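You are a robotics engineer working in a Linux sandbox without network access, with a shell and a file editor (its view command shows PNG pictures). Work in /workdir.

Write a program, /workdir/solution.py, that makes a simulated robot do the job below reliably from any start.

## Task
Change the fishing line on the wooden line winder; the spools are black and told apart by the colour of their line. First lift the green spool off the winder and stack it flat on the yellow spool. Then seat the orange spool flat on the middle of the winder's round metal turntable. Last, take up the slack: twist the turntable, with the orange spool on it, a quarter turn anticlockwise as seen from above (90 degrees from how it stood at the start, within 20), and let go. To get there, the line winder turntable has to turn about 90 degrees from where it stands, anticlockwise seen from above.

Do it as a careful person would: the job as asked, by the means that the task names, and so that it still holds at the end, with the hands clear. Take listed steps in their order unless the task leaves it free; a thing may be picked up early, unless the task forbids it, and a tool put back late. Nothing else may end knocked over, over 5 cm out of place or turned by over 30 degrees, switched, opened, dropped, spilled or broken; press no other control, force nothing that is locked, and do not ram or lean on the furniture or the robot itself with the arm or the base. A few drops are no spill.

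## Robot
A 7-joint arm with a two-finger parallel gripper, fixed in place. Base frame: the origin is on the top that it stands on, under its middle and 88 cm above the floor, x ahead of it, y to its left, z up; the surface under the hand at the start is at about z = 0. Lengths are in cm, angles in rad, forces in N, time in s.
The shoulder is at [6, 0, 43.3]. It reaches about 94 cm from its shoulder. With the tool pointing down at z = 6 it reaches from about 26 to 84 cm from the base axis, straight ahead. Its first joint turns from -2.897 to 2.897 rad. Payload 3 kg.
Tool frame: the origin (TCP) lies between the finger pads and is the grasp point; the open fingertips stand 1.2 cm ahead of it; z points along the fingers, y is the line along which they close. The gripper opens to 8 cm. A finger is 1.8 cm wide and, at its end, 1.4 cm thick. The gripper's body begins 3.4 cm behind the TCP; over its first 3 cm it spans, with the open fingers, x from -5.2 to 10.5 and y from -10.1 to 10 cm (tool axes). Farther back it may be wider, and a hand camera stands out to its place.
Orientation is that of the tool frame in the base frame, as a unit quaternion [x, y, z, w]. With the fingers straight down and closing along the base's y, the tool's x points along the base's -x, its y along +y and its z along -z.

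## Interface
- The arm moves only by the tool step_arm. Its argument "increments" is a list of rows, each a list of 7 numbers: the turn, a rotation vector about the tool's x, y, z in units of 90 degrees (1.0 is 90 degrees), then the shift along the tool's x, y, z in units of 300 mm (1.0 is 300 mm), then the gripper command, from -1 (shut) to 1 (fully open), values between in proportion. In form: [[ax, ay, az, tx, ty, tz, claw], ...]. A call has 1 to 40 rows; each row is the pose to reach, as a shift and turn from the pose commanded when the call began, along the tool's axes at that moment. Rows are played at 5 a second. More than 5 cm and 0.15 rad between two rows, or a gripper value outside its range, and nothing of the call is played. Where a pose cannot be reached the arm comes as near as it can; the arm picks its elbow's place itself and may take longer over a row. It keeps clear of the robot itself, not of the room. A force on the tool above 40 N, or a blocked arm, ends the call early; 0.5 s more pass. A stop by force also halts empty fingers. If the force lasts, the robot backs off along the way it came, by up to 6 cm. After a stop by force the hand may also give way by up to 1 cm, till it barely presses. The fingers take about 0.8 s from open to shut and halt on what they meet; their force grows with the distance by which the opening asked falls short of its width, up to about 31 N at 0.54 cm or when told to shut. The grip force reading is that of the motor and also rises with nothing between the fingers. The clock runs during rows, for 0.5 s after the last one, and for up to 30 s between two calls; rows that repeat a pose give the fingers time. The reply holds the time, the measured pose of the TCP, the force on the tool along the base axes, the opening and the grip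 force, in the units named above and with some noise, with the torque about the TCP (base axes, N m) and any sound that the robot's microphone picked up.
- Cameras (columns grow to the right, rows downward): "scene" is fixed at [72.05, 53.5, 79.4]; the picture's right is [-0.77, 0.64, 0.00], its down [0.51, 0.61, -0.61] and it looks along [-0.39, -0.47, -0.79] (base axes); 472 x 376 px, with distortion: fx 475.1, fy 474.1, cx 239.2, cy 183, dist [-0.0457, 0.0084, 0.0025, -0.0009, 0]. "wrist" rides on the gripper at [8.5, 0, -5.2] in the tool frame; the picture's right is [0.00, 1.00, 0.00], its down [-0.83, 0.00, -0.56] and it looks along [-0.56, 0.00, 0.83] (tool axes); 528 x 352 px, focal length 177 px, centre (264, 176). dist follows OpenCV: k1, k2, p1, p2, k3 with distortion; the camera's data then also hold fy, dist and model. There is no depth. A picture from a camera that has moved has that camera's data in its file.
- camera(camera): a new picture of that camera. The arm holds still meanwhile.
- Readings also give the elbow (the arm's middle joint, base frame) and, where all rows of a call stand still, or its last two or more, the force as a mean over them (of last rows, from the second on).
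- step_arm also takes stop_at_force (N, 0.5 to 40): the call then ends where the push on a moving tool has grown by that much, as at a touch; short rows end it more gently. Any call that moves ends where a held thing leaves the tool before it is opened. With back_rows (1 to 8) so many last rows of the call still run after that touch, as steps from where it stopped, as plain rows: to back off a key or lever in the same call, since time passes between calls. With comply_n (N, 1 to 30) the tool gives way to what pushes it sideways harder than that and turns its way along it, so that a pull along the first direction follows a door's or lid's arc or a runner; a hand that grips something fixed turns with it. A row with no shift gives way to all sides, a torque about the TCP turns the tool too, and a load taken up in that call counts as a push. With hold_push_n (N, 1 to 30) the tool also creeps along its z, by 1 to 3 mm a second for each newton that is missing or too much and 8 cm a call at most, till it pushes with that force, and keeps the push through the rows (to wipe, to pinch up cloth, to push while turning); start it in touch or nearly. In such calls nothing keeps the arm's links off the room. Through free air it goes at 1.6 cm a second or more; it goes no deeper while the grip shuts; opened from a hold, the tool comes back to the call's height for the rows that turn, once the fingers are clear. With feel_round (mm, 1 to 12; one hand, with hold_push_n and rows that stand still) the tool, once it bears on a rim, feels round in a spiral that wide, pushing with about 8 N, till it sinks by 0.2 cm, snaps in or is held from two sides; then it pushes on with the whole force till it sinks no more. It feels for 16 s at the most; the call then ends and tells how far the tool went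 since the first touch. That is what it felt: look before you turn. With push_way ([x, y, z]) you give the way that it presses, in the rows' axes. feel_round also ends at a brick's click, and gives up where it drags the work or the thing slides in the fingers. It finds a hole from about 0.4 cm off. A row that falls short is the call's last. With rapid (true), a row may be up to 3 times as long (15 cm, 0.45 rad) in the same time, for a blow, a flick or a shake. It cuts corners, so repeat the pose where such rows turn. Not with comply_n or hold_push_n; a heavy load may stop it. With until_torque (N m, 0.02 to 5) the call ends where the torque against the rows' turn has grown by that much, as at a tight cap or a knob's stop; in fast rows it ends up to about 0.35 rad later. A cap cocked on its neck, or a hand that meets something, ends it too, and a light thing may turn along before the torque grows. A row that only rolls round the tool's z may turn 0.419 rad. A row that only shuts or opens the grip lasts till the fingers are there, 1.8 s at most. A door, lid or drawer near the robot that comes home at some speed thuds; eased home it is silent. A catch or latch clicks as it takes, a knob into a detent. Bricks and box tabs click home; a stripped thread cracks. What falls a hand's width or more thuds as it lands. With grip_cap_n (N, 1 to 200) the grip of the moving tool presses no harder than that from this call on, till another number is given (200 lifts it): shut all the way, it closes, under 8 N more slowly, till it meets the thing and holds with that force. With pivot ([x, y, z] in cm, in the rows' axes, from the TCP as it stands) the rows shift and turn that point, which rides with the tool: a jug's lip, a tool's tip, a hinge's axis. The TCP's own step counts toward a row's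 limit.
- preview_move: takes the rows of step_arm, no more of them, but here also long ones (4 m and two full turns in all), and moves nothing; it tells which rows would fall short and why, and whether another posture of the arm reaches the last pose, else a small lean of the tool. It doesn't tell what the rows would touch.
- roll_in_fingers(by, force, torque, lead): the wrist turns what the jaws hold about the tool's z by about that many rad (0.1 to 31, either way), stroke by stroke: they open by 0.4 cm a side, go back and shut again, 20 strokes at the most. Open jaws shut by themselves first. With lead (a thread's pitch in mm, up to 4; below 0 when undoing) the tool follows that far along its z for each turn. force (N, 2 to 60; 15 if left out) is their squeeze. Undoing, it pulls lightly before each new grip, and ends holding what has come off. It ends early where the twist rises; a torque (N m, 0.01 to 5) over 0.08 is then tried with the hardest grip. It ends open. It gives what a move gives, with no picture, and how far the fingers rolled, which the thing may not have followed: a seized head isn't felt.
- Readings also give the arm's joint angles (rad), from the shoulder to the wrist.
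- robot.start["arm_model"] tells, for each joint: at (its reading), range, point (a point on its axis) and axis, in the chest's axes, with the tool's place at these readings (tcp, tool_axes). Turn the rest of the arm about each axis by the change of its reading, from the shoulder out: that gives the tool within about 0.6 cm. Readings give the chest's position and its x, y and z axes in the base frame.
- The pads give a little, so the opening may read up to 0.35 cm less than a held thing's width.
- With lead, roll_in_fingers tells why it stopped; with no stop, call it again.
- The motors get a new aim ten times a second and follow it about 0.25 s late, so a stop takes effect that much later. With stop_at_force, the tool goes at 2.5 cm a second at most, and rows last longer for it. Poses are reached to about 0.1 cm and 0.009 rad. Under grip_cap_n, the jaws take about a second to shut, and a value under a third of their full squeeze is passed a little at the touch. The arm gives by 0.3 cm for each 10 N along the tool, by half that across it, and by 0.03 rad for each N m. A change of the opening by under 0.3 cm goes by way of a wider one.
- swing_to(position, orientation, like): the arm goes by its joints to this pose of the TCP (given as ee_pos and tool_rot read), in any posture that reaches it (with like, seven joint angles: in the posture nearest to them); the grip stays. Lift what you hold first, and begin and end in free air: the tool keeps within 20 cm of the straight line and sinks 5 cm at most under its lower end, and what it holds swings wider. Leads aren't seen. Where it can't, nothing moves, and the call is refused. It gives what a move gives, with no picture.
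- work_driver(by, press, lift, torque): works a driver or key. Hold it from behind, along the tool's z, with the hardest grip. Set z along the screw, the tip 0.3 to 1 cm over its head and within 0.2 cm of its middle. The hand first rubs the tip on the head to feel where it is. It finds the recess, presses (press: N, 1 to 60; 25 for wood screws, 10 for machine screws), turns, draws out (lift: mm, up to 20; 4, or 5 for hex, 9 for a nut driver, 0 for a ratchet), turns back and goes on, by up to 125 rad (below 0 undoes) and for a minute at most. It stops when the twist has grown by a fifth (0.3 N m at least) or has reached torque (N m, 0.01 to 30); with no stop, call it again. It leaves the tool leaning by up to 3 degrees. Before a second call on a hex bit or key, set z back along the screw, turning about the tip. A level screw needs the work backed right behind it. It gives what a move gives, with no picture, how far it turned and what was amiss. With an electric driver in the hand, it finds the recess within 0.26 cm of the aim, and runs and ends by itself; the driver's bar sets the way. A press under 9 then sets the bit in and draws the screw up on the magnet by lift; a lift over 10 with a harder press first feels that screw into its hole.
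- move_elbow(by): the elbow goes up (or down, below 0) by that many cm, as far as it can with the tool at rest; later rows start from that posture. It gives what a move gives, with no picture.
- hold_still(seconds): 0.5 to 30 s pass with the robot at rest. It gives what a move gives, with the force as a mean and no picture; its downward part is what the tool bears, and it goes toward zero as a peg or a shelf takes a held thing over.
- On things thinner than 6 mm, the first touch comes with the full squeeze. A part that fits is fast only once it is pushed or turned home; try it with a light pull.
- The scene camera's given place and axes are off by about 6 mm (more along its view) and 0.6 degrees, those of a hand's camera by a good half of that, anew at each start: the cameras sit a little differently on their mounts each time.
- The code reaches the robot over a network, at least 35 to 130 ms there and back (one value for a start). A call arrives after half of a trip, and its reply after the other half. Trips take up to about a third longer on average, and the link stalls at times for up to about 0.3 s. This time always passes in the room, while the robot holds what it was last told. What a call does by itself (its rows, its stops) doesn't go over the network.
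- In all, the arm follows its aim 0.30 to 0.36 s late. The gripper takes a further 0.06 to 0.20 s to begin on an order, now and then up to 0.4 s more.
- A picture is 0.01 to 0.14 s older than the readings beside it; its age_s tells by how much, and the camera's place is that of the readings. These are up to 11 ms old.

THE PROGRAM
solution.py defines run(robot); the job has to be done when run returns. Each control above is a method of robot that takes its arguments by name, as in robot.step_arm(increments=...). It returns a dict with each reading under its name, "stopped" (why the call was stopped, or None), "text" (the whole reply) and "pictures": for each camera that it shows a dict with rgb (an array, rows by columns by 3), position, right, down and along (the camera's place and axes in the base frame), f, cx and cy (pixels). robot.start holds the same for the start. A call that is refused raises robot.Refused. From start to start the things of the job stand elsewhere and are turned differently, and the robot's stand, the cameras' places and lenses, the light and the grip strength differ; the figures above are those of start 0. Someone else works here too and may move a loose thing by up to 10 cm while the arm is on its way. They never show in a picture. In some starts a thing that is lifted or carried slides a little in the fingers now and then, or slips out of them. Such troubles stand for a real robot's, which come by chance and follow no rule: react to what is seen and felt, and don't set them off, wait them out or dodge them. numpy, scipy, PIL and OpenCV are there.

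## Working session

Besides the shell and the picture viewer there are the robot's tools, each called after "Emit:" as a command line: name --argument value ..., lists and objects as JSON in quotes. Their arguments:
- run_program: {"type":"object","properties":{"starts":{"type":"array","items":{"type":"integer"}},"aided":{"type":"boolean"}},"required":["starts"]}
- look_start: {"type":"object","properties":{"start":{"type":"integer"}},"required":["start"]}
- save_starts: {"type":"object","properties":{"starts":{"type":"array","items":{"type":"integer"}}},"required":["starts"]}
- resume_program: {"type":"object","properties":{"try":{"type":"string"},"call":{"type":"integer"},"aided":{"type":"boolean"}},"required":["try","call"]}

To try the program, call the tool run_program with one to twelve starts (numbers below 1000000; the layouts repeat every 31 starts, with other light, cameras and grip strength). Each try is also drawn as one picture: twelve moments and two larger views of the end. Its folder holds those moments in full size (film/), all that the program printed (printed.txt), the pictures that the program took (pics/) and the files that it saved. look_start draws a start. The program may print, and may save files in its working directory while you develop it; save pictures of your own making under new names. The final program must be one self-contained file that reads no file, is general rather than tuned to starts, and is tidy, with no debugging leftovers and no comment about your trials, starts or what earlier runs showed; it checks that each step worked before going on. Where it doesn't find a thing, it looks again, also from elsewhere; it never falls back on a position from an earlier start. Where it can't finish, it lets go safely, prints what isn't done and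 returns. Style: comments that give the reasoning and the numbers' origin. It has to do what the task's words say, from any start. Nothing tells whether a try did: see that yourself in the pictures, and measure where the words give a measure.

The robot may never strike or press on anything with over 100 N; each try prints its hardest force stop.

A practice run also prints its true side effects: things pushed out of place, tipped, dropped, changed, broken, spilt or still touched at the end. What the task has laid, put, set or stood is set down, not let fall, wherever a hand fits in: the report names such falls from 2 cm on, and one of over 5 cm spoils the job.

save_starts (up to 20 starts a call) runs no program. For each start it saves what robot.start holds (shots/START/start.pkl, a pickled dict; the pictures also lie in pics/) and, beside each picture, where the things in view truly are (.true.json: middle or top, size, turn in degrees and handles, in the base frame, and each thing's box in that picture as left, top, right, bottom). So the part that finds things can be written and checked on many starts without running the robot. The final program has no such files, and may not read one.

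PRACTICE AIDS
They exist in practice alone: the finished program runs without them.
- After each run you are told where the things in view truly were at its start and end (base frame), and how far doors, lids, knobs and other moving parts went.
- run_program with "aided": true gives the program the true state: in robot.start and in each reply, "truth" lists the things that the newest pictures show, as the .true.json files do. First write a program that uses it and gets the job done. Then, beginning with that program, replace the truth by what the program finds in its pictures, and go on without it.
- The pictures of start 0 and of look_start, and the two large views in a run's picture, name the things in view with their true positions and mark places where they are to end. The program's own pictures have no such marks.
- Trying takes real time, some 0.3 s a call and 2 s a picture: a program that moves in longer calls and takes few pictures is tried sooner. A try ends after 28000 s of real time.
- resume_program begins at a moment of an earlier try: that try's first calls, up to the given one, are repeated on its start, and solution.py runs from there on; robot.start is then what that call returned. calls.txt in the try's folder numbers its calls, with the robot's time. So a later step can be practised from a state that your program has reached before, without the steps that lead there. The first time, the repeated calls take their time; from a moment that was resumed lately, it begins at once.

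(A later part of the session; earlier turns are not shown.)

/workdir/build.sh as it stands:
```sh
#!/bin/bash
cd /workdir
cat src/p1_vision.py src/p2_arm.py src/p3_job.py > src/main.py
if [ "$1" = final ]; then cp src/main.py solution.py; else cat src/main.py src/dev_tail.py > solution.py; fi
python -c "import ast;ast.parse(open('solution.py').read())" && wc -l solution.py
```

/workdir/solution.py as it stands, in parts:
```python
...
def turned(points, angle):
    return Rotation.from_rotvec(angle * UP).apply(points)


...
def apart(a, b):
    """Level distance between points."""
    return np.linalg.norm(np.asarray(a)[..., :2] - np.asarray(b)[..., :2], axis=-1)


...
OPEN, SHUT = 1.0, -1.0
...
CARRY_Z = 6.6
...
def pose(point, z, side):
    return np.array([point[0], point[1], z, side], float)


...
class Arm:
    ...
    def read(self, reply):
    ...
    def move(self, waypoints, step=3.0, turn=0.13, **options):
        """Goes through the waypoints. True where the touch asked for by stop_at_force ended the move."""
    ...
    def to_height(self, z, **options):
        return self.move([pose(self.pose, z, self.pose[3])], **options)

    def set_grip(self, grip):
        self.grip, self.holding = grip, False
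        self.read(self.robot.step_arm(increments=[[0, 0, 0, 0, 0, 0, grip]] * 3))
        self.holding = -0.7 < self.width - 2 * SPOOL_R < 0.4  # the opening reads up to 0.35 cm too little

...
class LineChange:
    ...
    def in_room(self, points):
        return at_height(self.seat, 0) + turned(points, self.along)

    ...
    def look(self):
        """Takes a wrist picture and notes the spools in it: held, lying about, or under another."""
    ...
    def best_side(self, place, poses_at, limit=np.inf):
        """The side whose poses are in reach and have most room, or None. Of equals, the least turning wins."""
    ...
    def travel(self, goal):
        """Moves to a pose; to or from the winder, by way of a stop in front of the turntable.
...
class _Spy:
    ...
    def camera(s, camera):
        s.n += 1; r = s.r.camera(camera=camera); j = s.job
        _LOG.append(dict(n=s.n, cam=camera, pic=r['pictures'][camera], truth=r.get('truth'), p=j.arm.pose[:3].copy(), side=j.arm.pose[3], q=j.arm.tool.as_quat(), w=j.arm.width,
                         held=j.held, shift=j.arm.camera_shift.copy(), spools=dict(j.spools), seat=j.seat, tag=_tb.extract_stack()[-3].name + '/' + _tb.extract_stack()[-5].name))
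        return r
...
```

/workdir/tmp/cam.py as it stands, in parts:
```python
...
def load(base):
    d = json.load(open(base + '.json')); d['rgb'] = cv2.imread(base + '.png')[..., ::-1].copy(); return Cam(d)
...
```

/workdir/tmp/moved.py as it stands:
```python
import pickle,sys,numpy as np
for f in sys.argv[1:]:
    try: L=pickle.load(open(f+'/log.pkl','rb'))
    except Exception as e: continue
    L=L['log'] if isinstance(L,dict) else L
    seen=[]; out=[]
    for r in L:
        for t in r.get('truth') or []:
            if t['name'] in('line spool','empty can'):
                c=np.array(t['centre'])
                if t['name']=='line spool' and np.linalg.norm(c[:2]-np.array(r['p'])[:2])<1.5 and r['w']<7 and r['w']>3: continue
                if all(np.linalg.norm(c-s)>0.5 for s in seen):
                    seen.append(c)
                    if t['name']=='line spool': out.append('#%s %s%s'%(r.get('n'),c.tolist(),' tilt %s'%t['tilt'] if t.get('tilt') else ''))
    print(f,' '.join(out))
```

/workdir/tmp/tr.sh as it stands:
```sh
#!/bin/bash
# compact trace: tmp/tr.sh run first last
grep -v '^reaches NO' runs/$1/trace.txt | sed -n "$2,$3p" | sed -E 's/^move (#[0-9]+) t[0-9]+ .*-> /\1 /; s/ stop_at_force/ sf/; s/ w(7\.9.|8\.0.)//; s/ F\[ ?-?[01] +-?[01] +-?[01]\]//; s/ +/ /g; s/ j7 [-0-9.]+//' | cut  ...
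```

Emit:
run_program --starts '[15,16,18,19,20,23,27,29,30,5,4,14]' --aided true

```text
start 15: the program ran to its end; ended at 147 s after 135 calls; force stops 0; side effects: none; picture: runs/022_start15/film.png
truly, at the start (base frame, cm): line spool middle [60.8, 9.9, 3.5], turned 135.0 degrees; line spool middle [27.0, 28.1, 1.2], turned 145.0 degrees; line spool middle [51.5, 31.5, 1.2], turned 38.0 degrees; line winder's spool seat top [60.8, 9.9, 2.3], turned -135.0 degrees; line winder turntable middle [60.8, 9.9, 2.1], turned to -0.0 degrees (shut 0.0, open 360.0); line winder crank middle [43.9, -0.1, 14.0], turned to -0.0 degrees (shut 0.0, open 360.0); snorkel middle [61.5, -2.7, 60.8], turned -135.0 degrees; empty can middle [69.9, 36.1, 5.8], turned -75.0 degrees; empty can middle [79.1, 26.9, 5.8], turned -175.0 degrees
truly, at the end (base frame, cm): line spool middle [27.0, 28.1, 3.6], turned 135.0 degrees; line spool middle [27.0, 28.1, 1.2], turned 145.0 degrees; line spool middle [60.7, 9.8, 3.5], turned 178.0 degrees; line winder's spool seat top [60.8, 9.9, 2.3], turned -44.0 degrees; line winder turntable middle [60.8, 9.9, 2.1], turned to 91.1 degrees (shut 0.0, open 360.0); line winder crank middle [43.9, -0.1, 14.0], turned to -0.0 degrees (shut 0.0, open 360.0)
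truly, parts that move: line winder turntable turns from 0 (shut) to 360 (open) degrees: -0 at the start, -0 to 91.1 on the way, 91.1 at the end; line winder crank turns from 0 (shut) to 360 (open) degrees: -0 at the start, -0 to -0 on the way, -0 at the end
Done; the turntable has turned 90 degrees.
calls 135 previews 34 pics 38 sim 147 real 448 slips 0 searches 0

start 16: the program ran to its end; ended at 184 s after 148 calls; force stops 0; side effects: none; picture: runs/022_start16/film.png
truly, at the start (base frame, cm): line spool middle [57.3, 6.4, 3.5], turned 135.0 degrees; line spool middle [25.2, 31.0, 1.2], turned -126.0 degrees; line spool middle [49.9, 26.9, 1.2], turned -116.0 degrees; line winder's spool seat top [57.3, 6.4, 2.3], turned -135.0 degrees; line winder turntable middle [57.3, 6.4, 2.1], turned to -0.0 degrees (shut 0.0, open 360.0); line winder crank middle [40.4, -3.6, 14.0], turned to -0.0 degrees (shut 0.0, open 360.0); lure drawer middle [16.8, -33.7, 23.4], slid to 0.0 (shut 0.0, open 17.0); spool drawer middle [16.8, -33.7, 14.2], slid to 0.0 (shut 0.0, open 17.0); sinker drawer middle [16.8, -33.7, 5.0], slid to 0.0 (shut 0.0, open 17.0)
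truly, at the end (base frame, cm): line spool middle [25.3, 30.9, 3.6], turned 135.0 degrees; line spool middle [25.2, 31.0, 1.2], turned -126.0 degrees; line spool middle [57.0, 6.5, 3.5], turned -15.0 degrees; line winder's spool seat top [57.3, 6.4, 2.3], turned -44.0 degrees; line winder turntable middle [57.3, 6.4, 2.1], turned to 90.7 degrees (shut 0.0, open 360.0); line winder crank middle [40.4, -3.6, 14.0], turned to -0.0 degrees (shut 0.0, open 360.0); empty can middle [63.6, 35.4, 5.8], turned -75.0 degrees
truly, parts that move: line winder turntable turns from 0 (shut) to 360 (open) degrees: -0 at the start, -0.4 to 90.7 on the way, 90.7 at the end; line winder crank turns from 0 (shut) to 360 (open) degrees: -0 at the start, -0 to -0 on the way, -0 at the end; lure drawer slides from 0 (shut) to 170 (open) mm: 0 at the start, 0 to 0 on the way, 0 at the end; spool drawer slides from 0 (shut) to 170 (open) mm: 0 at the start, 0 to 0 on the way, 0 at the end; sinker drawer slides from 0 (shut) to 170 (open) mm: 0 at the start, 0 to 0 on the way, 0 at the end
Trying again: the fingers did not close on the spool.
Done; the turntable has turned 90 degrees.
calls 148 previews 38 pics 40 sim 184 real 469 slips 0 searches 0

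start 18: the program ran to its end; ended at 190 s after 151 calls; force stops 0; side effects: none; picture: runs/022_start18/film.png
truly, at the start (base frame, cm): line spool middle [60.8, 9.9, 3.5], turned 135.0 degrees; line spool middle [22.3, 31.7, 1.2], turned 124.0 degrees; line spool middle [38.4, 35.0, 1.2], turned -69.0 degrees; line winder's spool seat top [60.8, 9.9, 2.3], turned -135.0 degrees; line winder turntable middle [60.8, 9.9, 2.1], turned to -0.0 degrees (shut 0.0, open 360.0)
truly, at the end (base frame, cm): line spool middle [22.3, 31.8, 3.6], turned 135.0 degrees; line spool middle [22.3, 31.7, 1.2], turned 124.0 degrees; line spool middle [60.4, 9.8, 3.5], turned 36.0 degrees; line winder's spool seat top [60.8, 9.9, 2.3], turned -47.0 degrees; line winder turntable middle [60.8, 9.9, 2.1], turned to 88.1 degrees (shut 0.0, open 360.0); line winder crank middle [43.9, -0.1, 14.0], turned to -0.0 degrees (shut 0.0, open 360.0)
truly, parts that move: line winder turntable turns from 0 (shut) to 360 (open) degrees: -0 at the start, -0 to 88.1 on the way, 88.1 at the end; line winder crank turns from 0 (shut) to 360 (open) degrees: -0 at the start, -0 to -0 on the way, -0 at the end
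Done; the turntable has turned 86 degrees.
calls 151 previews 42 pics 42 sim 190 real 531 slips 0 searches 1

start 19: the program ran to its end; ended at 175 s after 141 calls; force stops 0; side effects: none; picture: runs/022_start19/film.png
truly, at the start (base frame, cm): line spool middle [57.3, 6.4, 3.5], turned 135.0 degrees; line spool middle [25.5, 23.1, 1.2], turned 62.0 degrees; line spool middle [46.4, 31.8, 1.2], turned 25.0 degrees; line winder's spool seat top [57.3, 6.4, 2.3], turned -135.0 degrees; line winder turntable middle [57.3, 6.4, 2.1], turned to -0.0 degrees (shut 0.0, open 360.0); line winder crank middle [40.4, -3.6, 14.0], turned to -0.0 degrees (shut 0.0, open 360.0); lure drawer middle [16.8, -33.7, 23.4], slid to 0.0 (shut 0.0, open 17.0); spool drawer middle [16.8, -33.7, 14.2], slid to 0.0 (shut 0.0, open 17.0); sinker drawer middle [16.8, -33.7, 5.0], slid to 0.0 (shut 0.0, open 17.0)
truly, at the end (base frame, cm): line spool middle [25.6, 23.0, 3.6], turned 107.0 degrees; line spool middle [25.5, 23.1, 1.2], turned 62.0 degrees; line spool middle [57.2, 6.2, 3.5], turned 112.0 degrees; line winder's spool seat top [57.3, 6.4, 2.3], turned -48.0 degrees; line winder turntable middle [57.3, 6.4, 2.1], turned to 87.0 degrees (shut 0.0, open 360.0); line winder crank middle [40.4, -3.6, 14.0], turned to -0.0 degrees (shut 0.0, open 360.0); empty can middle [62.6, 41.4, 5.8], turned -75.0 degrees
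truly, parts that move: line winder turntable turns from 0 (shut) to 360 (open) degrees: -0 at the start, -0.1 to 88.6 on the way, 87 at the end; line winder crank turns from 0 (shut) to 360 (open) degrees: -0 at the start, -0 to -0 on the way, -0 at the end; lure drawer slides from 0 (shut) to 170 (open) mm: 0 at the start, 0 to 0 on the way, 0 at the end; spool drawer slides from 0 (shut) to 170 (open) mm: 0 at the start, 0 to 0 on the way, 0 at the end; sinker drawer slides from 0 (shut) to 170 (open) mm: 0 at the start, 0 to 0 on the way, 0 at the end
Done; the turntable has turned 87 degrees.
calls 141 previews 36 pics 39 sim 175 real 504 slips 0 searches 0

start 20: the program ran to its end; ended at 170 s after 139 calls; force stops 0; side effects: none; picture: runs/022_start20/film.png
truly, at the start (base frame, cm): line spool middle [64.3, 13.4, 3.5], turned 135.0 degrees; line spool middle [34.9, 35.4, 1.2], turned 15.0 degrees; line spool middle [54.0, 33.5, 1.2], turned 76.0 degrees; line winder's spool seat top [64.3, 13.4, 2.3], turned -135.0 degrees; line winder turntable middle [64.3, 13.4, 2.1], turned to -0.0 degrees (shut 0.0, open 360.0); empty can middle [64.3, 48.9, 5.8], turned -75.0 degrees; line winder crank middle [47.4, 3.5, 14.0], turned to -0.0 degrees (shut 0.0, open 360.0); empty can middle [73.5, 39.7, 5.8], turned -175.0 degrees; empty can middle [71.3, 55.9, 5.8], turned -125.0 degrees
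truly, at the end (base frame, cm): line spool middle [34.9, 35.3, 3.6], turned 135.0 degrees; line spool middle [34.9, 35.4, 1.2], turned 15.0 degrees; line spool middle [64.3, 13.2, 3.5], turned 169.0 degrees; line winder's spool seat top [64.3, 13.4, 2.3], turned -47.0 degrees; line winder turntable middle [64.3, 13.4, 2.1], turned to 87.7 degrees (shut 0.0, open 360.0); line winder crank middle [47.4, 3.5, 14.0], turned to -0.0 degrees (shut 0.0, open 360.0); empty can middle [64.3, 48.9, 5.8], turned -75.0 degrees; empty can middle [73.5, 39.7, 5.8], turned -175.0 degrees
truly, parts that move: line winder turntable turns from 0 (shut) to 360 (open) degrees: -0 at the start, -0 to 88.5 on the way, 87.7 at the end; line winder crank turns from 0 (shut) to 360 (open) degrees: -0 at the start, -0 to -0 on the way, -0 at the end
Done; the turntable has turned 88 degrees.
calls 139 previews 36 pics 39 sim 170 real 449 slips 0 searches 0

start 23: the program ran to its end; ended at 185 s after 143 calls; force stops 0; side effects: none; picture: runs/022_start23/film.png
truly, at the start (base frame, cm): line spool middle [60.8, 9.9, 3.5], turned 135.0 degrees; line spool middle [33.7, 32.1, 1.2], turned -152.0 degrees; line spool middle [52.7, 25.1, 1.2], turned 135.0 degrees; line winder's spool seat top [60.8, 9.9, 2.3], turned -135.0 degrees; line winder turntable middle [60.8, 9.9, 2.1], turned to -0.0 degrees (shut 0.0, open 360.0); line winder crank middle [43.9, -0.1, 14.0], turned to -0.0 degrees (shut 0.0, open 360.0); empty can middle [73.2, 32.9, 5.8], turned -75.0 degrees
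truly, at the end (base frame, cm): line spool middle [33.6, 32.0, 3.6], turned 135.0 degrees; line spool middle [33.7, 32.1, 1.2], turned -152.0 degrees; line spool middle [60.7, 9.8, 3.5], turned -141.0 degrees; line winder's spool seat top [60.8, 9.9, 2.3], turned -47.0 degrees; line winder turntable middle [60.8, 9.9, 2.1], turned to 87.6 degrees (shut 0.0, open 360.0); line winder crank middle [43.9, -0.1, 14.0], turned to -0.0 degrees (shut 0.0, open 360.0); empty can middle [73.2, 32.9, 5.8], turned -75.0 degrees
truly, parts that move: line winder turntable turns from 0 (shut) to 360 (open) degrees: -0 at the start, -0 to 87.6 on the way, 87.6 at the end; line winder crank turns from 0 (shut) to 360 (open) degrees: -0 at the start, -0 to -0 on the way, -0 at the end
Done; the turntable has turned 90 degrees.
calls 143 previews 38 pics 40 sim 185 real 492 slips 0 searches 1

start 27: the program ran to its end; ended at 168 s after 156 calls; force stops 0; side effects: none; picture: runs/022_start27/film.png
truly, at the start (base frame, cm): line spool middle [60.8, 9.9, 3.5], turned 135.0 degrees; line spool middle [30.4, 23.3, 1.2], turned -92.0 degrees; line spool middle [50.3, 33.2, 1.2], turned -20.0 degrees; line winder's spool seat top [60.8, 9.9, 2.3], turned -135.0 degrees; line winder turntable middle [60.8, 9.9, 2.1], turned to -0.0 degrees (shut 0.0, open 360.0); line winder crank middle [43.9, -0.1, 14.0], turned to -0.0 degrees (shut 0.0, open 360.0); empty can middle [73.0, 33.0, 5.8], turned -75.0 degrees; empty can middle [82.2, 23.8, 5.8], turned -175.0 degrees; empty can middle [80.1, 40.1, 5.8], turned -125.0 degrees
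truly, at the end (base frame, cm): line spool middle [30.2, 23.5, 3.6], turned 135.0 degrees; line spool middle [30.4, 23.3, 1.2], turned -92.0 degrees; line spool middle [60.6, 10.2, 3.5], turned 113.0 degrees; line winder's spool seat top [60.8, 9.9, 2.3], turned -44.0 degrees; line winder turntable middle [60.8, 9.9, 2.1], turned to 90.5 degrees (shut 0.0, open 360.0); line winder crank middle [43.9, -0.1, 14.0], turned to -0.0 degrees (shut 0.0, open 360.0)
truly, parts that move: line winder turntable turns from 0 (shut) to 360 (open) degrees: -0 at the start, -1.3 to 90.5 on the way, 90.5 at the end; line winder crank turns from 0 (shut) to 360 (open) degrees: -0 at the start, -0 to -0 on the way, -0 at the end
Trying again: the fingers did not close on the spool.
Done; the turntable has turned 88 degrees.
calls 156 previews 42 pics 42 sim 168 real 497 slips 0 searches 1

start 29: the program ran to its end; ended at 161 s after 127 calls; force stops 0; side effects: none; picture: runs/022_start29/film.png
truly, at the start (base frame, cm): line spool middle [60.8, 9.9, 3.5], turned 135.0 degrees; line spool middle [27.6, 33.3, 1.2], turned 167.0 degrees; line spool middle [54.2, 37.8, 1.2], turned -144.0 degrees; line winder's spool seat top [60.8, 9.9, 2.3], turned -135.0 degrees; line winder turntable middle [60.8, 9.9, 2.1], turned to -0.0 degrees (shut 0.0, open 360.0); line winder crank middle [43.9, -0.1, 14.0], turned to -0.0 degrees (shut 0.0, open 360.0)
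truly, at the end (base frame, cm): line spool middle [27.7, 33.1, 3.6], turned 135.0 degrees; line spool middle [27.6, 33.3, 1.2], turned 167.0 degrees; line spool middle [60.8, 9.6, 3.5], turned -82.0 degrees; line winder's spool seat top [60.8, 9.9, 2.3], turned -42.0 degrees; line winder turntable middle [60.8, 9.9, 2.1], turned to 92.6 degrees (shut 0.0, open 360.0); line winder crank middle [43.9, -0.1, 14.0], turned to -0.0 degrees (shut 0.0, open 360.0)
truly, parts that move: line winder turntable turns from 0 (shut) to 360 (open) degrees: -0 at the start, -0.4 to 92.6 on the way, 92.6 at the end; line winder crank turns from 0 (shut) to 360 (open) degrees: -0 at the start, -0 to -0 on the way, -0 at the end
Done; the turntable has turned 91 degrees.
calls 127 previews 30 pics 36 sim 161 real 443 slips 0 searches 0

start 30: the program ran to its end; ended at 181 s after 145 calls; force stops 0; side effects: none; picture: runs/022_start30/film.png
truly, at the start (base frame, cm): line spool middle [60.8, 9.9, 3.5], turned 135.0 degrees; line spool middle [22.6, 25.2, 1.2], turned 180.0 degrees; line spool middle [42.2, 41.8, 1.2], turned 70.0 degrees; line winder's spool seat top [60.8, 9.9, 2.3], turned -135.0 degrees; line winder turntable middle [60.8, 9.9, 2.1], turned to -0.0 degrees (shut 0.0, open 360.0); line winder crank middle [43.9, -0.1, 14.0], turned to -0.0 degrees (shut 0.0, open 360.0)
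truly, at the end (base frame, cm): line spool middle [22.7, 25.4, 3.6], turned -108.0 degrees; line spool middle [22.6, 25.2, 1.2], turned 180.0 degrees; line spool middle [60.8, 9.9, 3.5], turned 3.0 degrees; line winder's spool seat top [60.8, 9.9, 2.3], turned -45.0 degrees; line winder turntable middle [60.8, 9.9, 2.1], turned to 90.2 degrees (shut 0.0, open 360.0); line winder crank middle [43.9, -0.1, 14.0], turned to -0.0 degrees (shut 0.0, open 360.0)
truly, parts that move: line winder turntable turns from 0 (shut) to 360 (open) degrees: -0 at the start, -0.2 to 90.2 on the way, 90.2 at the end; line winder crank turns from 0 (shut) to 360 (open) degrees: -0 at the start, -0 to -0 on the way, -0 at the end
Done; the turntable has turned 90 degrees.
calls 145 previews 39 pics 40 sim 181 real 476 slips 0 searches 0

start 5: the program ran to its end; ended at 165 s after 126 calls; force stops 0; side effects: none; picture: runs/022_start5/film.png
truly, at the start (base frame, cm): line spool middle [64.3, 13.4, 3.5], turned 135.0 degrees; line spool middle [32.5, 23.9, 1.2], turned -40.0 degrees; line spool middle [56.6, 28.2, 1.2], turned 135.0 degrees; line winder's spool seat top [64.3, 13.4, 2.3], turned -135.0 degrees; line winder turntable middle [64.3, 13.4, 2.1], turned to -0.0 degrees (shut 0.0, open 360.0)
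truly, at the end (base frame, cm): line spool middle [32.5, 23.9, 3.6], turned 135.0 degrees; line spool middle [32.5, 23.9, 1.2], turned -40.0 degrees; line spool middle [64.2, 13.4, 3.5], turned -161.0 degrees; line winder's spool seat top [64.3, 13.4, 2.3], turned -44.0 degrees; line winder turntable middle [64.3, 13.4, 2.1], turned to 91.3 degrees (shut 0.0, open 360.0); line winder crank middle [47.4, 3.5, 14.0], turned to -0.0 degrees (shut 0.0, open 360.0)
truly, parts that move: line winder turntable turns from 0 (shut) to 360 (open) degrees: -0 at the start, -0 to 91.3 on the way, 91.3 at the end; line winder crank turns from 0 (shut) to 360 (open) degrees: -0 at the start, -0 to -0 on the way, -0 at the end
Done; the turntable has turned 90 degrees.
calls 126 previews 30 pics 36 sim 165 real 434 slips 0 searches 0

start 4: the program ran to its end; ended at 168 s after 131 calls; force stops 0; side effects: none; picture: runs/022_start4/film.png
truly, at the start (base frame, cm): line spool middle [52.9, 9.0, 3.5], turned 136.0 degrees; line spool middle [22.0, 16.3, 1.2], turned -92.0 degrees; line spool middle [45.8, 33.0, 1.2], turned 53.0 degrees; line winder's spool seat top [53.7, 9.9, 2.3], turned -135.0 degrees; line winder turntable middle [53.7, 9.9, 2.1], turned to -0.0 degrees (shut 0.0, open 360.0); line winder crank middle [36.8, -0.1, 14.0], turned to -0.0 degrees (shut 0.0, open 360.0); empty can middle [65.1, 33.9, 5.8], turned -75.0 degrees; empty can middle [74.3, 24.7, 5.8], turned -175.0 degrees; empty can middle [72.2, 40.9, 5.8], turned -125.0 degrees
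truly, at the end (base frame, cm): line spool middle [22.0, 16.3, 3.6], turned -88.0 degrees; line spool middle [22.0, 16.3, 1.2], turned -92.0 degrees; line spool middle [53.7, 9.9, 3.5], turned 74.0 degrees; line winder's spool seat top [53.7, 9.9, 2.3], turned -47.0 degrees; line winder turntable middle [53.7, 9.9, 2.1], turned to 88.0 degrees (shut 0.0, open 360.0); line winder crank middle [36.8, -0.1, 14.0], turned to -0.0 degrees (shut 0.0, open 360.0); empty can middle [65.1, 33.9, 5.8], turned -75.0 degrees
truly, parts that move: line winder turntable turns from 0 (shut) to 360 (open) degrees: -0 at the start, -0 to 88.1 on the way, 88 at the end; line winder crank turns from 0 (shut) to 360 (open) degrees: -0 at the start, -0 to -0 on the way, -0 at the end
Done; the turntable has turned 88 degrees.
calls 131 previews 33 pics 37 sim 168 real 468 slips 0 searches 0

start 14: the program ran to its end; ended at 189 s after 175 calls; force stops 0; side effects: none; picture: runs/022_start14/film.png
truly, at the start (base frame, cm): line spool middle [50.0, -36.0, 3.5], turned 90.0 degrees; line spool middle [25.2, -5.0, 1.2], turned 74.0 degrees; line spool middle [51.8, -16.7, 1.2], turned 129.0 degrees; line winder's spool seat top [50.0, -36.0, 2.3], turned 180.0 degrees; line winder turntable middle [50.0, -36.0, 2.1], turned to -0.0 degrees (shut 0.0, open 360.0); lure drawer middle [-7.0, -35.7, 23.4], slid to 0.0 (shut 0.0, open 17.0); line winder crank middle [31.0, -31.1, 14.0], turned to -0.0 degrees (shut 0.0, open 360.0); spool drawer middle [-7.0, -35.7, 14.2], slid to 0.0 (shut 0.0, open 17.0); sinker drawer middle [-7.0, -35.7, 5.0], slid to 0.0 (shut 0.0, open 17.0)
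truly, at the end (base frame, cm): line spool middle [25.2, -5.0, 3.6], turned 4.0 degrees; line spool middle [25.2, -5.0, 1.2], turned 74.0 degrees; line spool middle [49.9, -35.9, 3.5], turned -84.0 degrees; line winder's spool seat top [50.0, -36.0, 2.3], turned -91.0 degrees; line winder turntable middle [50.0, -36.0, 2.1], turned to 89.3 degrees (shut 0.0, open 360.0); line winder crank middle [31.0, -31.1, 14.0], turned to -0.0 degrees (shut 0.0, open 360.0); empty can middle [75.0, -18.4, 5.8], turned -120.0 degrees
truly, parts that move: line winder turntable turns from 0 (shut) to 360 (open) degrees: -0 at the start, -0 to 89.3 on the way, 89.3 at the end; lure drawer slides from 0 (shut) to 170 (open) mm: 0 at the start, 0 to 0 on the way, 0 at the end; line winder crank turns from 0 (shut) to 360 (open) degrees: -0 at the start, -0 to -0 on the way, -0 at the end; spool drawer slides from 0 (shut) to 170 (open) mm: 0 at the start, 0 to 0 on the way, 0 at the end; sinker drawer slides from 0 (shut) to 170 (open) mm: 0 at the start, 0 to 0 on the way, 0 at the end
Done; the turntable has turned 90 degrees.
calls 175 previews 61 pics 43 sim 189 real 527 slips 0 searches 1
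```

```bash
cd /workdir; grep -c ' 15.0 .* w6' runs/022_*/trace.txt | tr '\n' ' '; echo; for r in 16 27; do echo == $r; tmp/tr.sh 022_start$r 1 300 170 | grep -B8 -A6 'did not close' | head -24; done; for r in 18 23 27 14; do echo == $r; tmp/tr.sh 022_start$r 1 300 170 | grep -B7 -A2 '^search'; done; python tmp/moved.py runs/022_start16 runs/022_start27
```

```text
runs/022_start14/trace.txt:0 runs/022_start15/trace.txt:0 runs/022_start16/trace.txt:0 runs/022_start18/trace.txt:0 runs/022_start19/trace.txt:0 runs/022_start20/trace.txt:0 runs/022_start23/trace.txt:0 runs/022_start27/trace.txt:0 runs/022_start29/trace.txt:0 runs/022_start30/trace.txt:0 runs/022_start4/trace.txt:0 runs/022_start5/trace.txt:0 
== 16
look #71 green[25.26 31. 4.7 ] e[-0.04 0.1 -0.1 ] orange[49.91 26.74 2.4 ] e[ 0.01 -0.16 0. ] yellow[25.08 30.85 2.4 ] e[-0.12 -0.15 0. ]
stack_green True
#74 (49.3 24.5 7.9 251) L10 W-35 j5 0.8 
look #75 orange[49.81 26.84 2.4 ] e[-0.09 -0.06 0. ]
#76 (49.7 27.1 2.1 251) L10 W-35 j5 0.9 sf
set_grip -1 w0.00
set_grip 1
#79 (49.6 27.1 8.0 251) L10 W-37 j5 0.8 step
seat_orange [] raised Blocked('the fingers did not close on the spool')
#82 (49.2 24.9 8.1 251) L10 W-35 j5 0.8 
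look #83 orange[49.94 32.39 2.4 ] e[-0.06 -0.01 0. ]
#86 (48.3 31.3 8.0 216) L13 W-41 j5 0.9 
look #87 orange[50. 32.29 2.4 ] e[-0. -0.11 0. ]
#88 (50.0 32.3 2.0 216) L12 W-40 j5 1.0 sf
set_grip -1 w6.23
== 27
look #77 green[30.25 23.56 4.7 ] e[ 0.05 0.06 -0.1 ] orange[50.26 33.25 2.4 ] e[-0.04 0.05 0. ] yellow[30.32 23.49 2.4 ] e[-0.08 0.19 0. ]
stack_green True
#80 (48.3 33.4 7.8 180) L7 W-36 j5 0.6 
look #81 orange[50.2 33.2 2.4] e[-0.1 0. 0. ]
#82 (50.1 33.1 2.0 180) L7 W-34 j5 0.6 sf
set_grip -1 w0.00
set_grip 1
#85 (50.1 33.1 8.0 180) L8 W-35 j5 0.6 step
seat_orange [] raised Blocked('the fingers did not close on the spool')
#88 (48.2 33.3 7.9 180) L8 W-36 j5 0.6 
look #89 orange[59.3 34.28 2.4 ] e[0.1 0.18 0. ]
#92 (57.3 34.2 8.2 180) L8 W-33 j5 0.5 
look #93 orange[59.16 34.21 2.4 ] e[-0.04 0.11 0. ]
#94 (59.2 34.1 2.1 180) L7 W-32 j5 0.6 sf
set_grip -1 w6.20
== 18
#33 (60.2 13.3 8.0 151) L3 W-19 j5 0.3 
lean_to 10.5 -> 9.9 W-26
#38 (60.1 11.9 7.9 196) L7 W-22 j5 0.5 
#41 (64.0 6.8 13.0 135) L11 W-24 j5 0.7 
#46 (50.9 20.0 15.0 135) L10 W-34 j5 0.7 
#48 (35.0 37.9 15.2 135) L9 W-43 j5 0.6 
look #49 orange[38.26 35.07 2.4 ] e[-0.14 0.07 0. ] yellow[22.09 31.6 2.4 ] e[-0.21 -0.1 0. ]
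search yellow
measure_turntable True seat [60.55 9.65 2.3 ] phase 15 shift [ 0.5 -0.34 -0.92]
#52 (51.2 20.2 15.1 180) L7 W-32 j5 0.5 
== 23
#34 (60.7 13.1 8.0 149) L6 W-22 j5 0.5 
lean_to 10.5 -> 10.0 W-26
#38 (60.3 11.6 8.1 194) L7 W-23 j5 0.5 
#41 (63.9 6.6 12.9 133) L11 W-24 j5 0.7 
#46 (51.9 20.8 14.9 133) L10 W-33 j5 0.7 
#48 (50.5 29.0 15.0 133) L10 W-37 j5 0.7 
look #49 green[60.72 9.88 4.7 ] e[-0.08 -0.02 -0. ] orange[52.59 25.14 2.4 ] e[-0.11 0.04 0. ] yellow[33.56 31.66 2.4 ] e[-0.14 -0.44 0. ]
search orange
measure_turntable True seat [60.86 9.82 2.3 ] phase 13 shift [-0.05 -0.54 0.17]
#52 (51.8 20.6 15.1 260) L3 W-27 j5 0.2 
== 27
#34 (60.3 12.3 8.0 150) L4 W-20 j5 0.3 
lean_to 10.5 -> 9.4 W-25
#38 (60.2 10.8 8.0 195) L6 W-22 j5 0.5 
#41 (64.0 6.9 13.0 134) L10 W-24 j5 0.7 
#46 (51.6 20.7 15.1 134) L9 W-33 j5 0.6 
#48 (46.5 37.9 15.1 134) L9 W-40 j5 0.6 
look #49 green[60.76 9.97 4.7 ] e[-0.04 0.07 -0. ] orange[50.26 33.25 2.4 ] e[-0.04 0.05 0. ] yellow[30.89 23.48 2.4 ] e[0.49 0.18 0. ]
search orange
measure_turntable True seat [60.74 10.03 2.3 ] phase 15 shift [-0.21 0.35 -0.32]
#52 (51.4 20.8 14.8 180) L7 W-31 j5 0.5 
== 14
#66 (25.2 -5.1 4.5 235) w6.20 L19 W-50 j5 2.3 TOUCH sf
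look #67 green[25.13 -5.13 4.93] e[-0.07 -0.03 0.13]
#68 (25.1 -5.1 6.5 235) w6.20 L17 W-49 j5 2.3 step
#71 (25.3 -5.2 6.6 235) w6.20 F[ 2 -1 1] L17 W-48 j5 2.3 sf
look #72 orange[ 51.34 -16.94 2.4 ] e[-0.46 -0.24 0. ] green[25.26 -5.16 7.07] e[-0.04 0.04 0.17]
#75 (30.9 -9.0 6.7 235) w6.20 L16 W-45 j5 2.0 
look #76 orange[ 51.34 -16.94 2.4 ] e[-0.46 -0.24 0. ] yellow[25.03 -4.97 2.4 ] e[-0.17 0.03 0. ] green[30.87 -8.99 7.19] e[-0.03 0.01 0.19]
search yellow
#79 (24.9 -5.0 6.6 135) w6.20 L9 W-39 j5 2.6 sf
look #80 yellow[25.12 -5.1 2.4 ] e[-0.08 -0.1 0. ] green[24.91 -5.21 6.98] e[ 0.01 -0.21 0.08]
runs/022_start16 #4 [57.3, 6.4, 3.5] #4 [25.2, 31.0, 1.2] #4 [49.9, 26.9, 1.2] #71 [25.3, 30.9, 3.6] #83 [50.0, 32.4, 1.2]
runs/022_start27 #4 [60.8, 9.9, 3.5] #4 [30.4, 23.3, 1.2] #4 [50.3, 33.2, 1.2] #77 [30.2, 23.5, 3.6] #89 [59.2, 34.1, 1.2]
```

```bash
cd /workdir; cat > src/dev_drop.py <<'EOF'

# ---- development: staged drops
_SCEN = __SCEN__
_put_on = LineChange.put_on
def _staged(self, below):
    key = tuple(np.round(self.robot.start['ee_pos'], 2).tolist()); sc = _SCEN.get(key)
    if sc and sc[0] == self.held and not getattr(self, '_dropped', False):
        self._dropped = True; arm = self.arm
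        if sc[1] == 'seat':
            self.travel(pose(self.seat, CARRY_Z, self.best_side(self.seat, lambda s: [pose(self.seat, CARRY_Z, s)])))
            place = self.in_room(np.array([*sc[2], 0.0]))
        else:
            y = self.spools['yellow']
            self.travel(pose(y, CARRY_Z, self.best_side(y, lambda s: [pose(y, CARRY_Z, s)])))
            self.look(); place = self.spools['yellow'] + turned(np.array([*sc[2], 0.0]), self.along)
        arm.move([pose(place, CARRY_Z, arm.pose[3])])
        arm.set_grip(OPEN); arm.to_height(9.0)
        r = self.robot.r.camera(camera='wrist'); self.robot.n += 1
        print('DROP', sc, [(t['centre'], t['tilt']) for t in r['truth'] if t['name'] == 'line spool' and apart(t['centre'], place) < 12]); _T.append('DROP')
        arm.set_grip(SHUT)
        raise Slipped
    return _put_on(self, below)
LineChange.put_on = _staged
EOF
cat > tmp/mkdrop.py <<'EOF'
import pickle,sys,numpy as np
S=eval(sys.argv[1]); D={}
for n,sc in S.items():
    D[tuple(np.round(pickle.load(open(f'/workdir/shots/{n}/start.pkl','rb'))['ee_pos'],2).tolist())]=sc
assert len(D)==len(S)
open('/workdir/solution.py','a').write(open('/workdir/src/dev_drop.py').read().replace('__SCEN__',repr(D)))
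EOF
./build.sh; python tmp/mkdrop.py "{31:('green','seat',(0,-3.0)),32:('green','seat',(0,-5.5)),33:('green','seat',(0,-7.0)),36:('green','yellow',(-3.7,0)),37:('green','yellow',(0,5.0)),40:('green','yellow',(-1.5,1.5)),41:('orange','seat',(0,-2.6)),43:('orange','seat',(0,-5.0)),44:('orange','seat',(0,-6.6)),46:('orange','seat',(0,-8.0))}"; grep -n '^_SCEN' solution.py | cut -c1-200
```

```text
1096 solution.py
1099:_SCEN = {(50.89, 23.28, 28.9): ('green', 'seat', (0, -3.0)), (44.67, -3.1, 32.19): ('green', 'seat', (0, -5.5)), (52.73, 10.1, 32.06): ('green', 'seat', (0, -7.0)), (38.67, 28.08, 29.46): ('green
```

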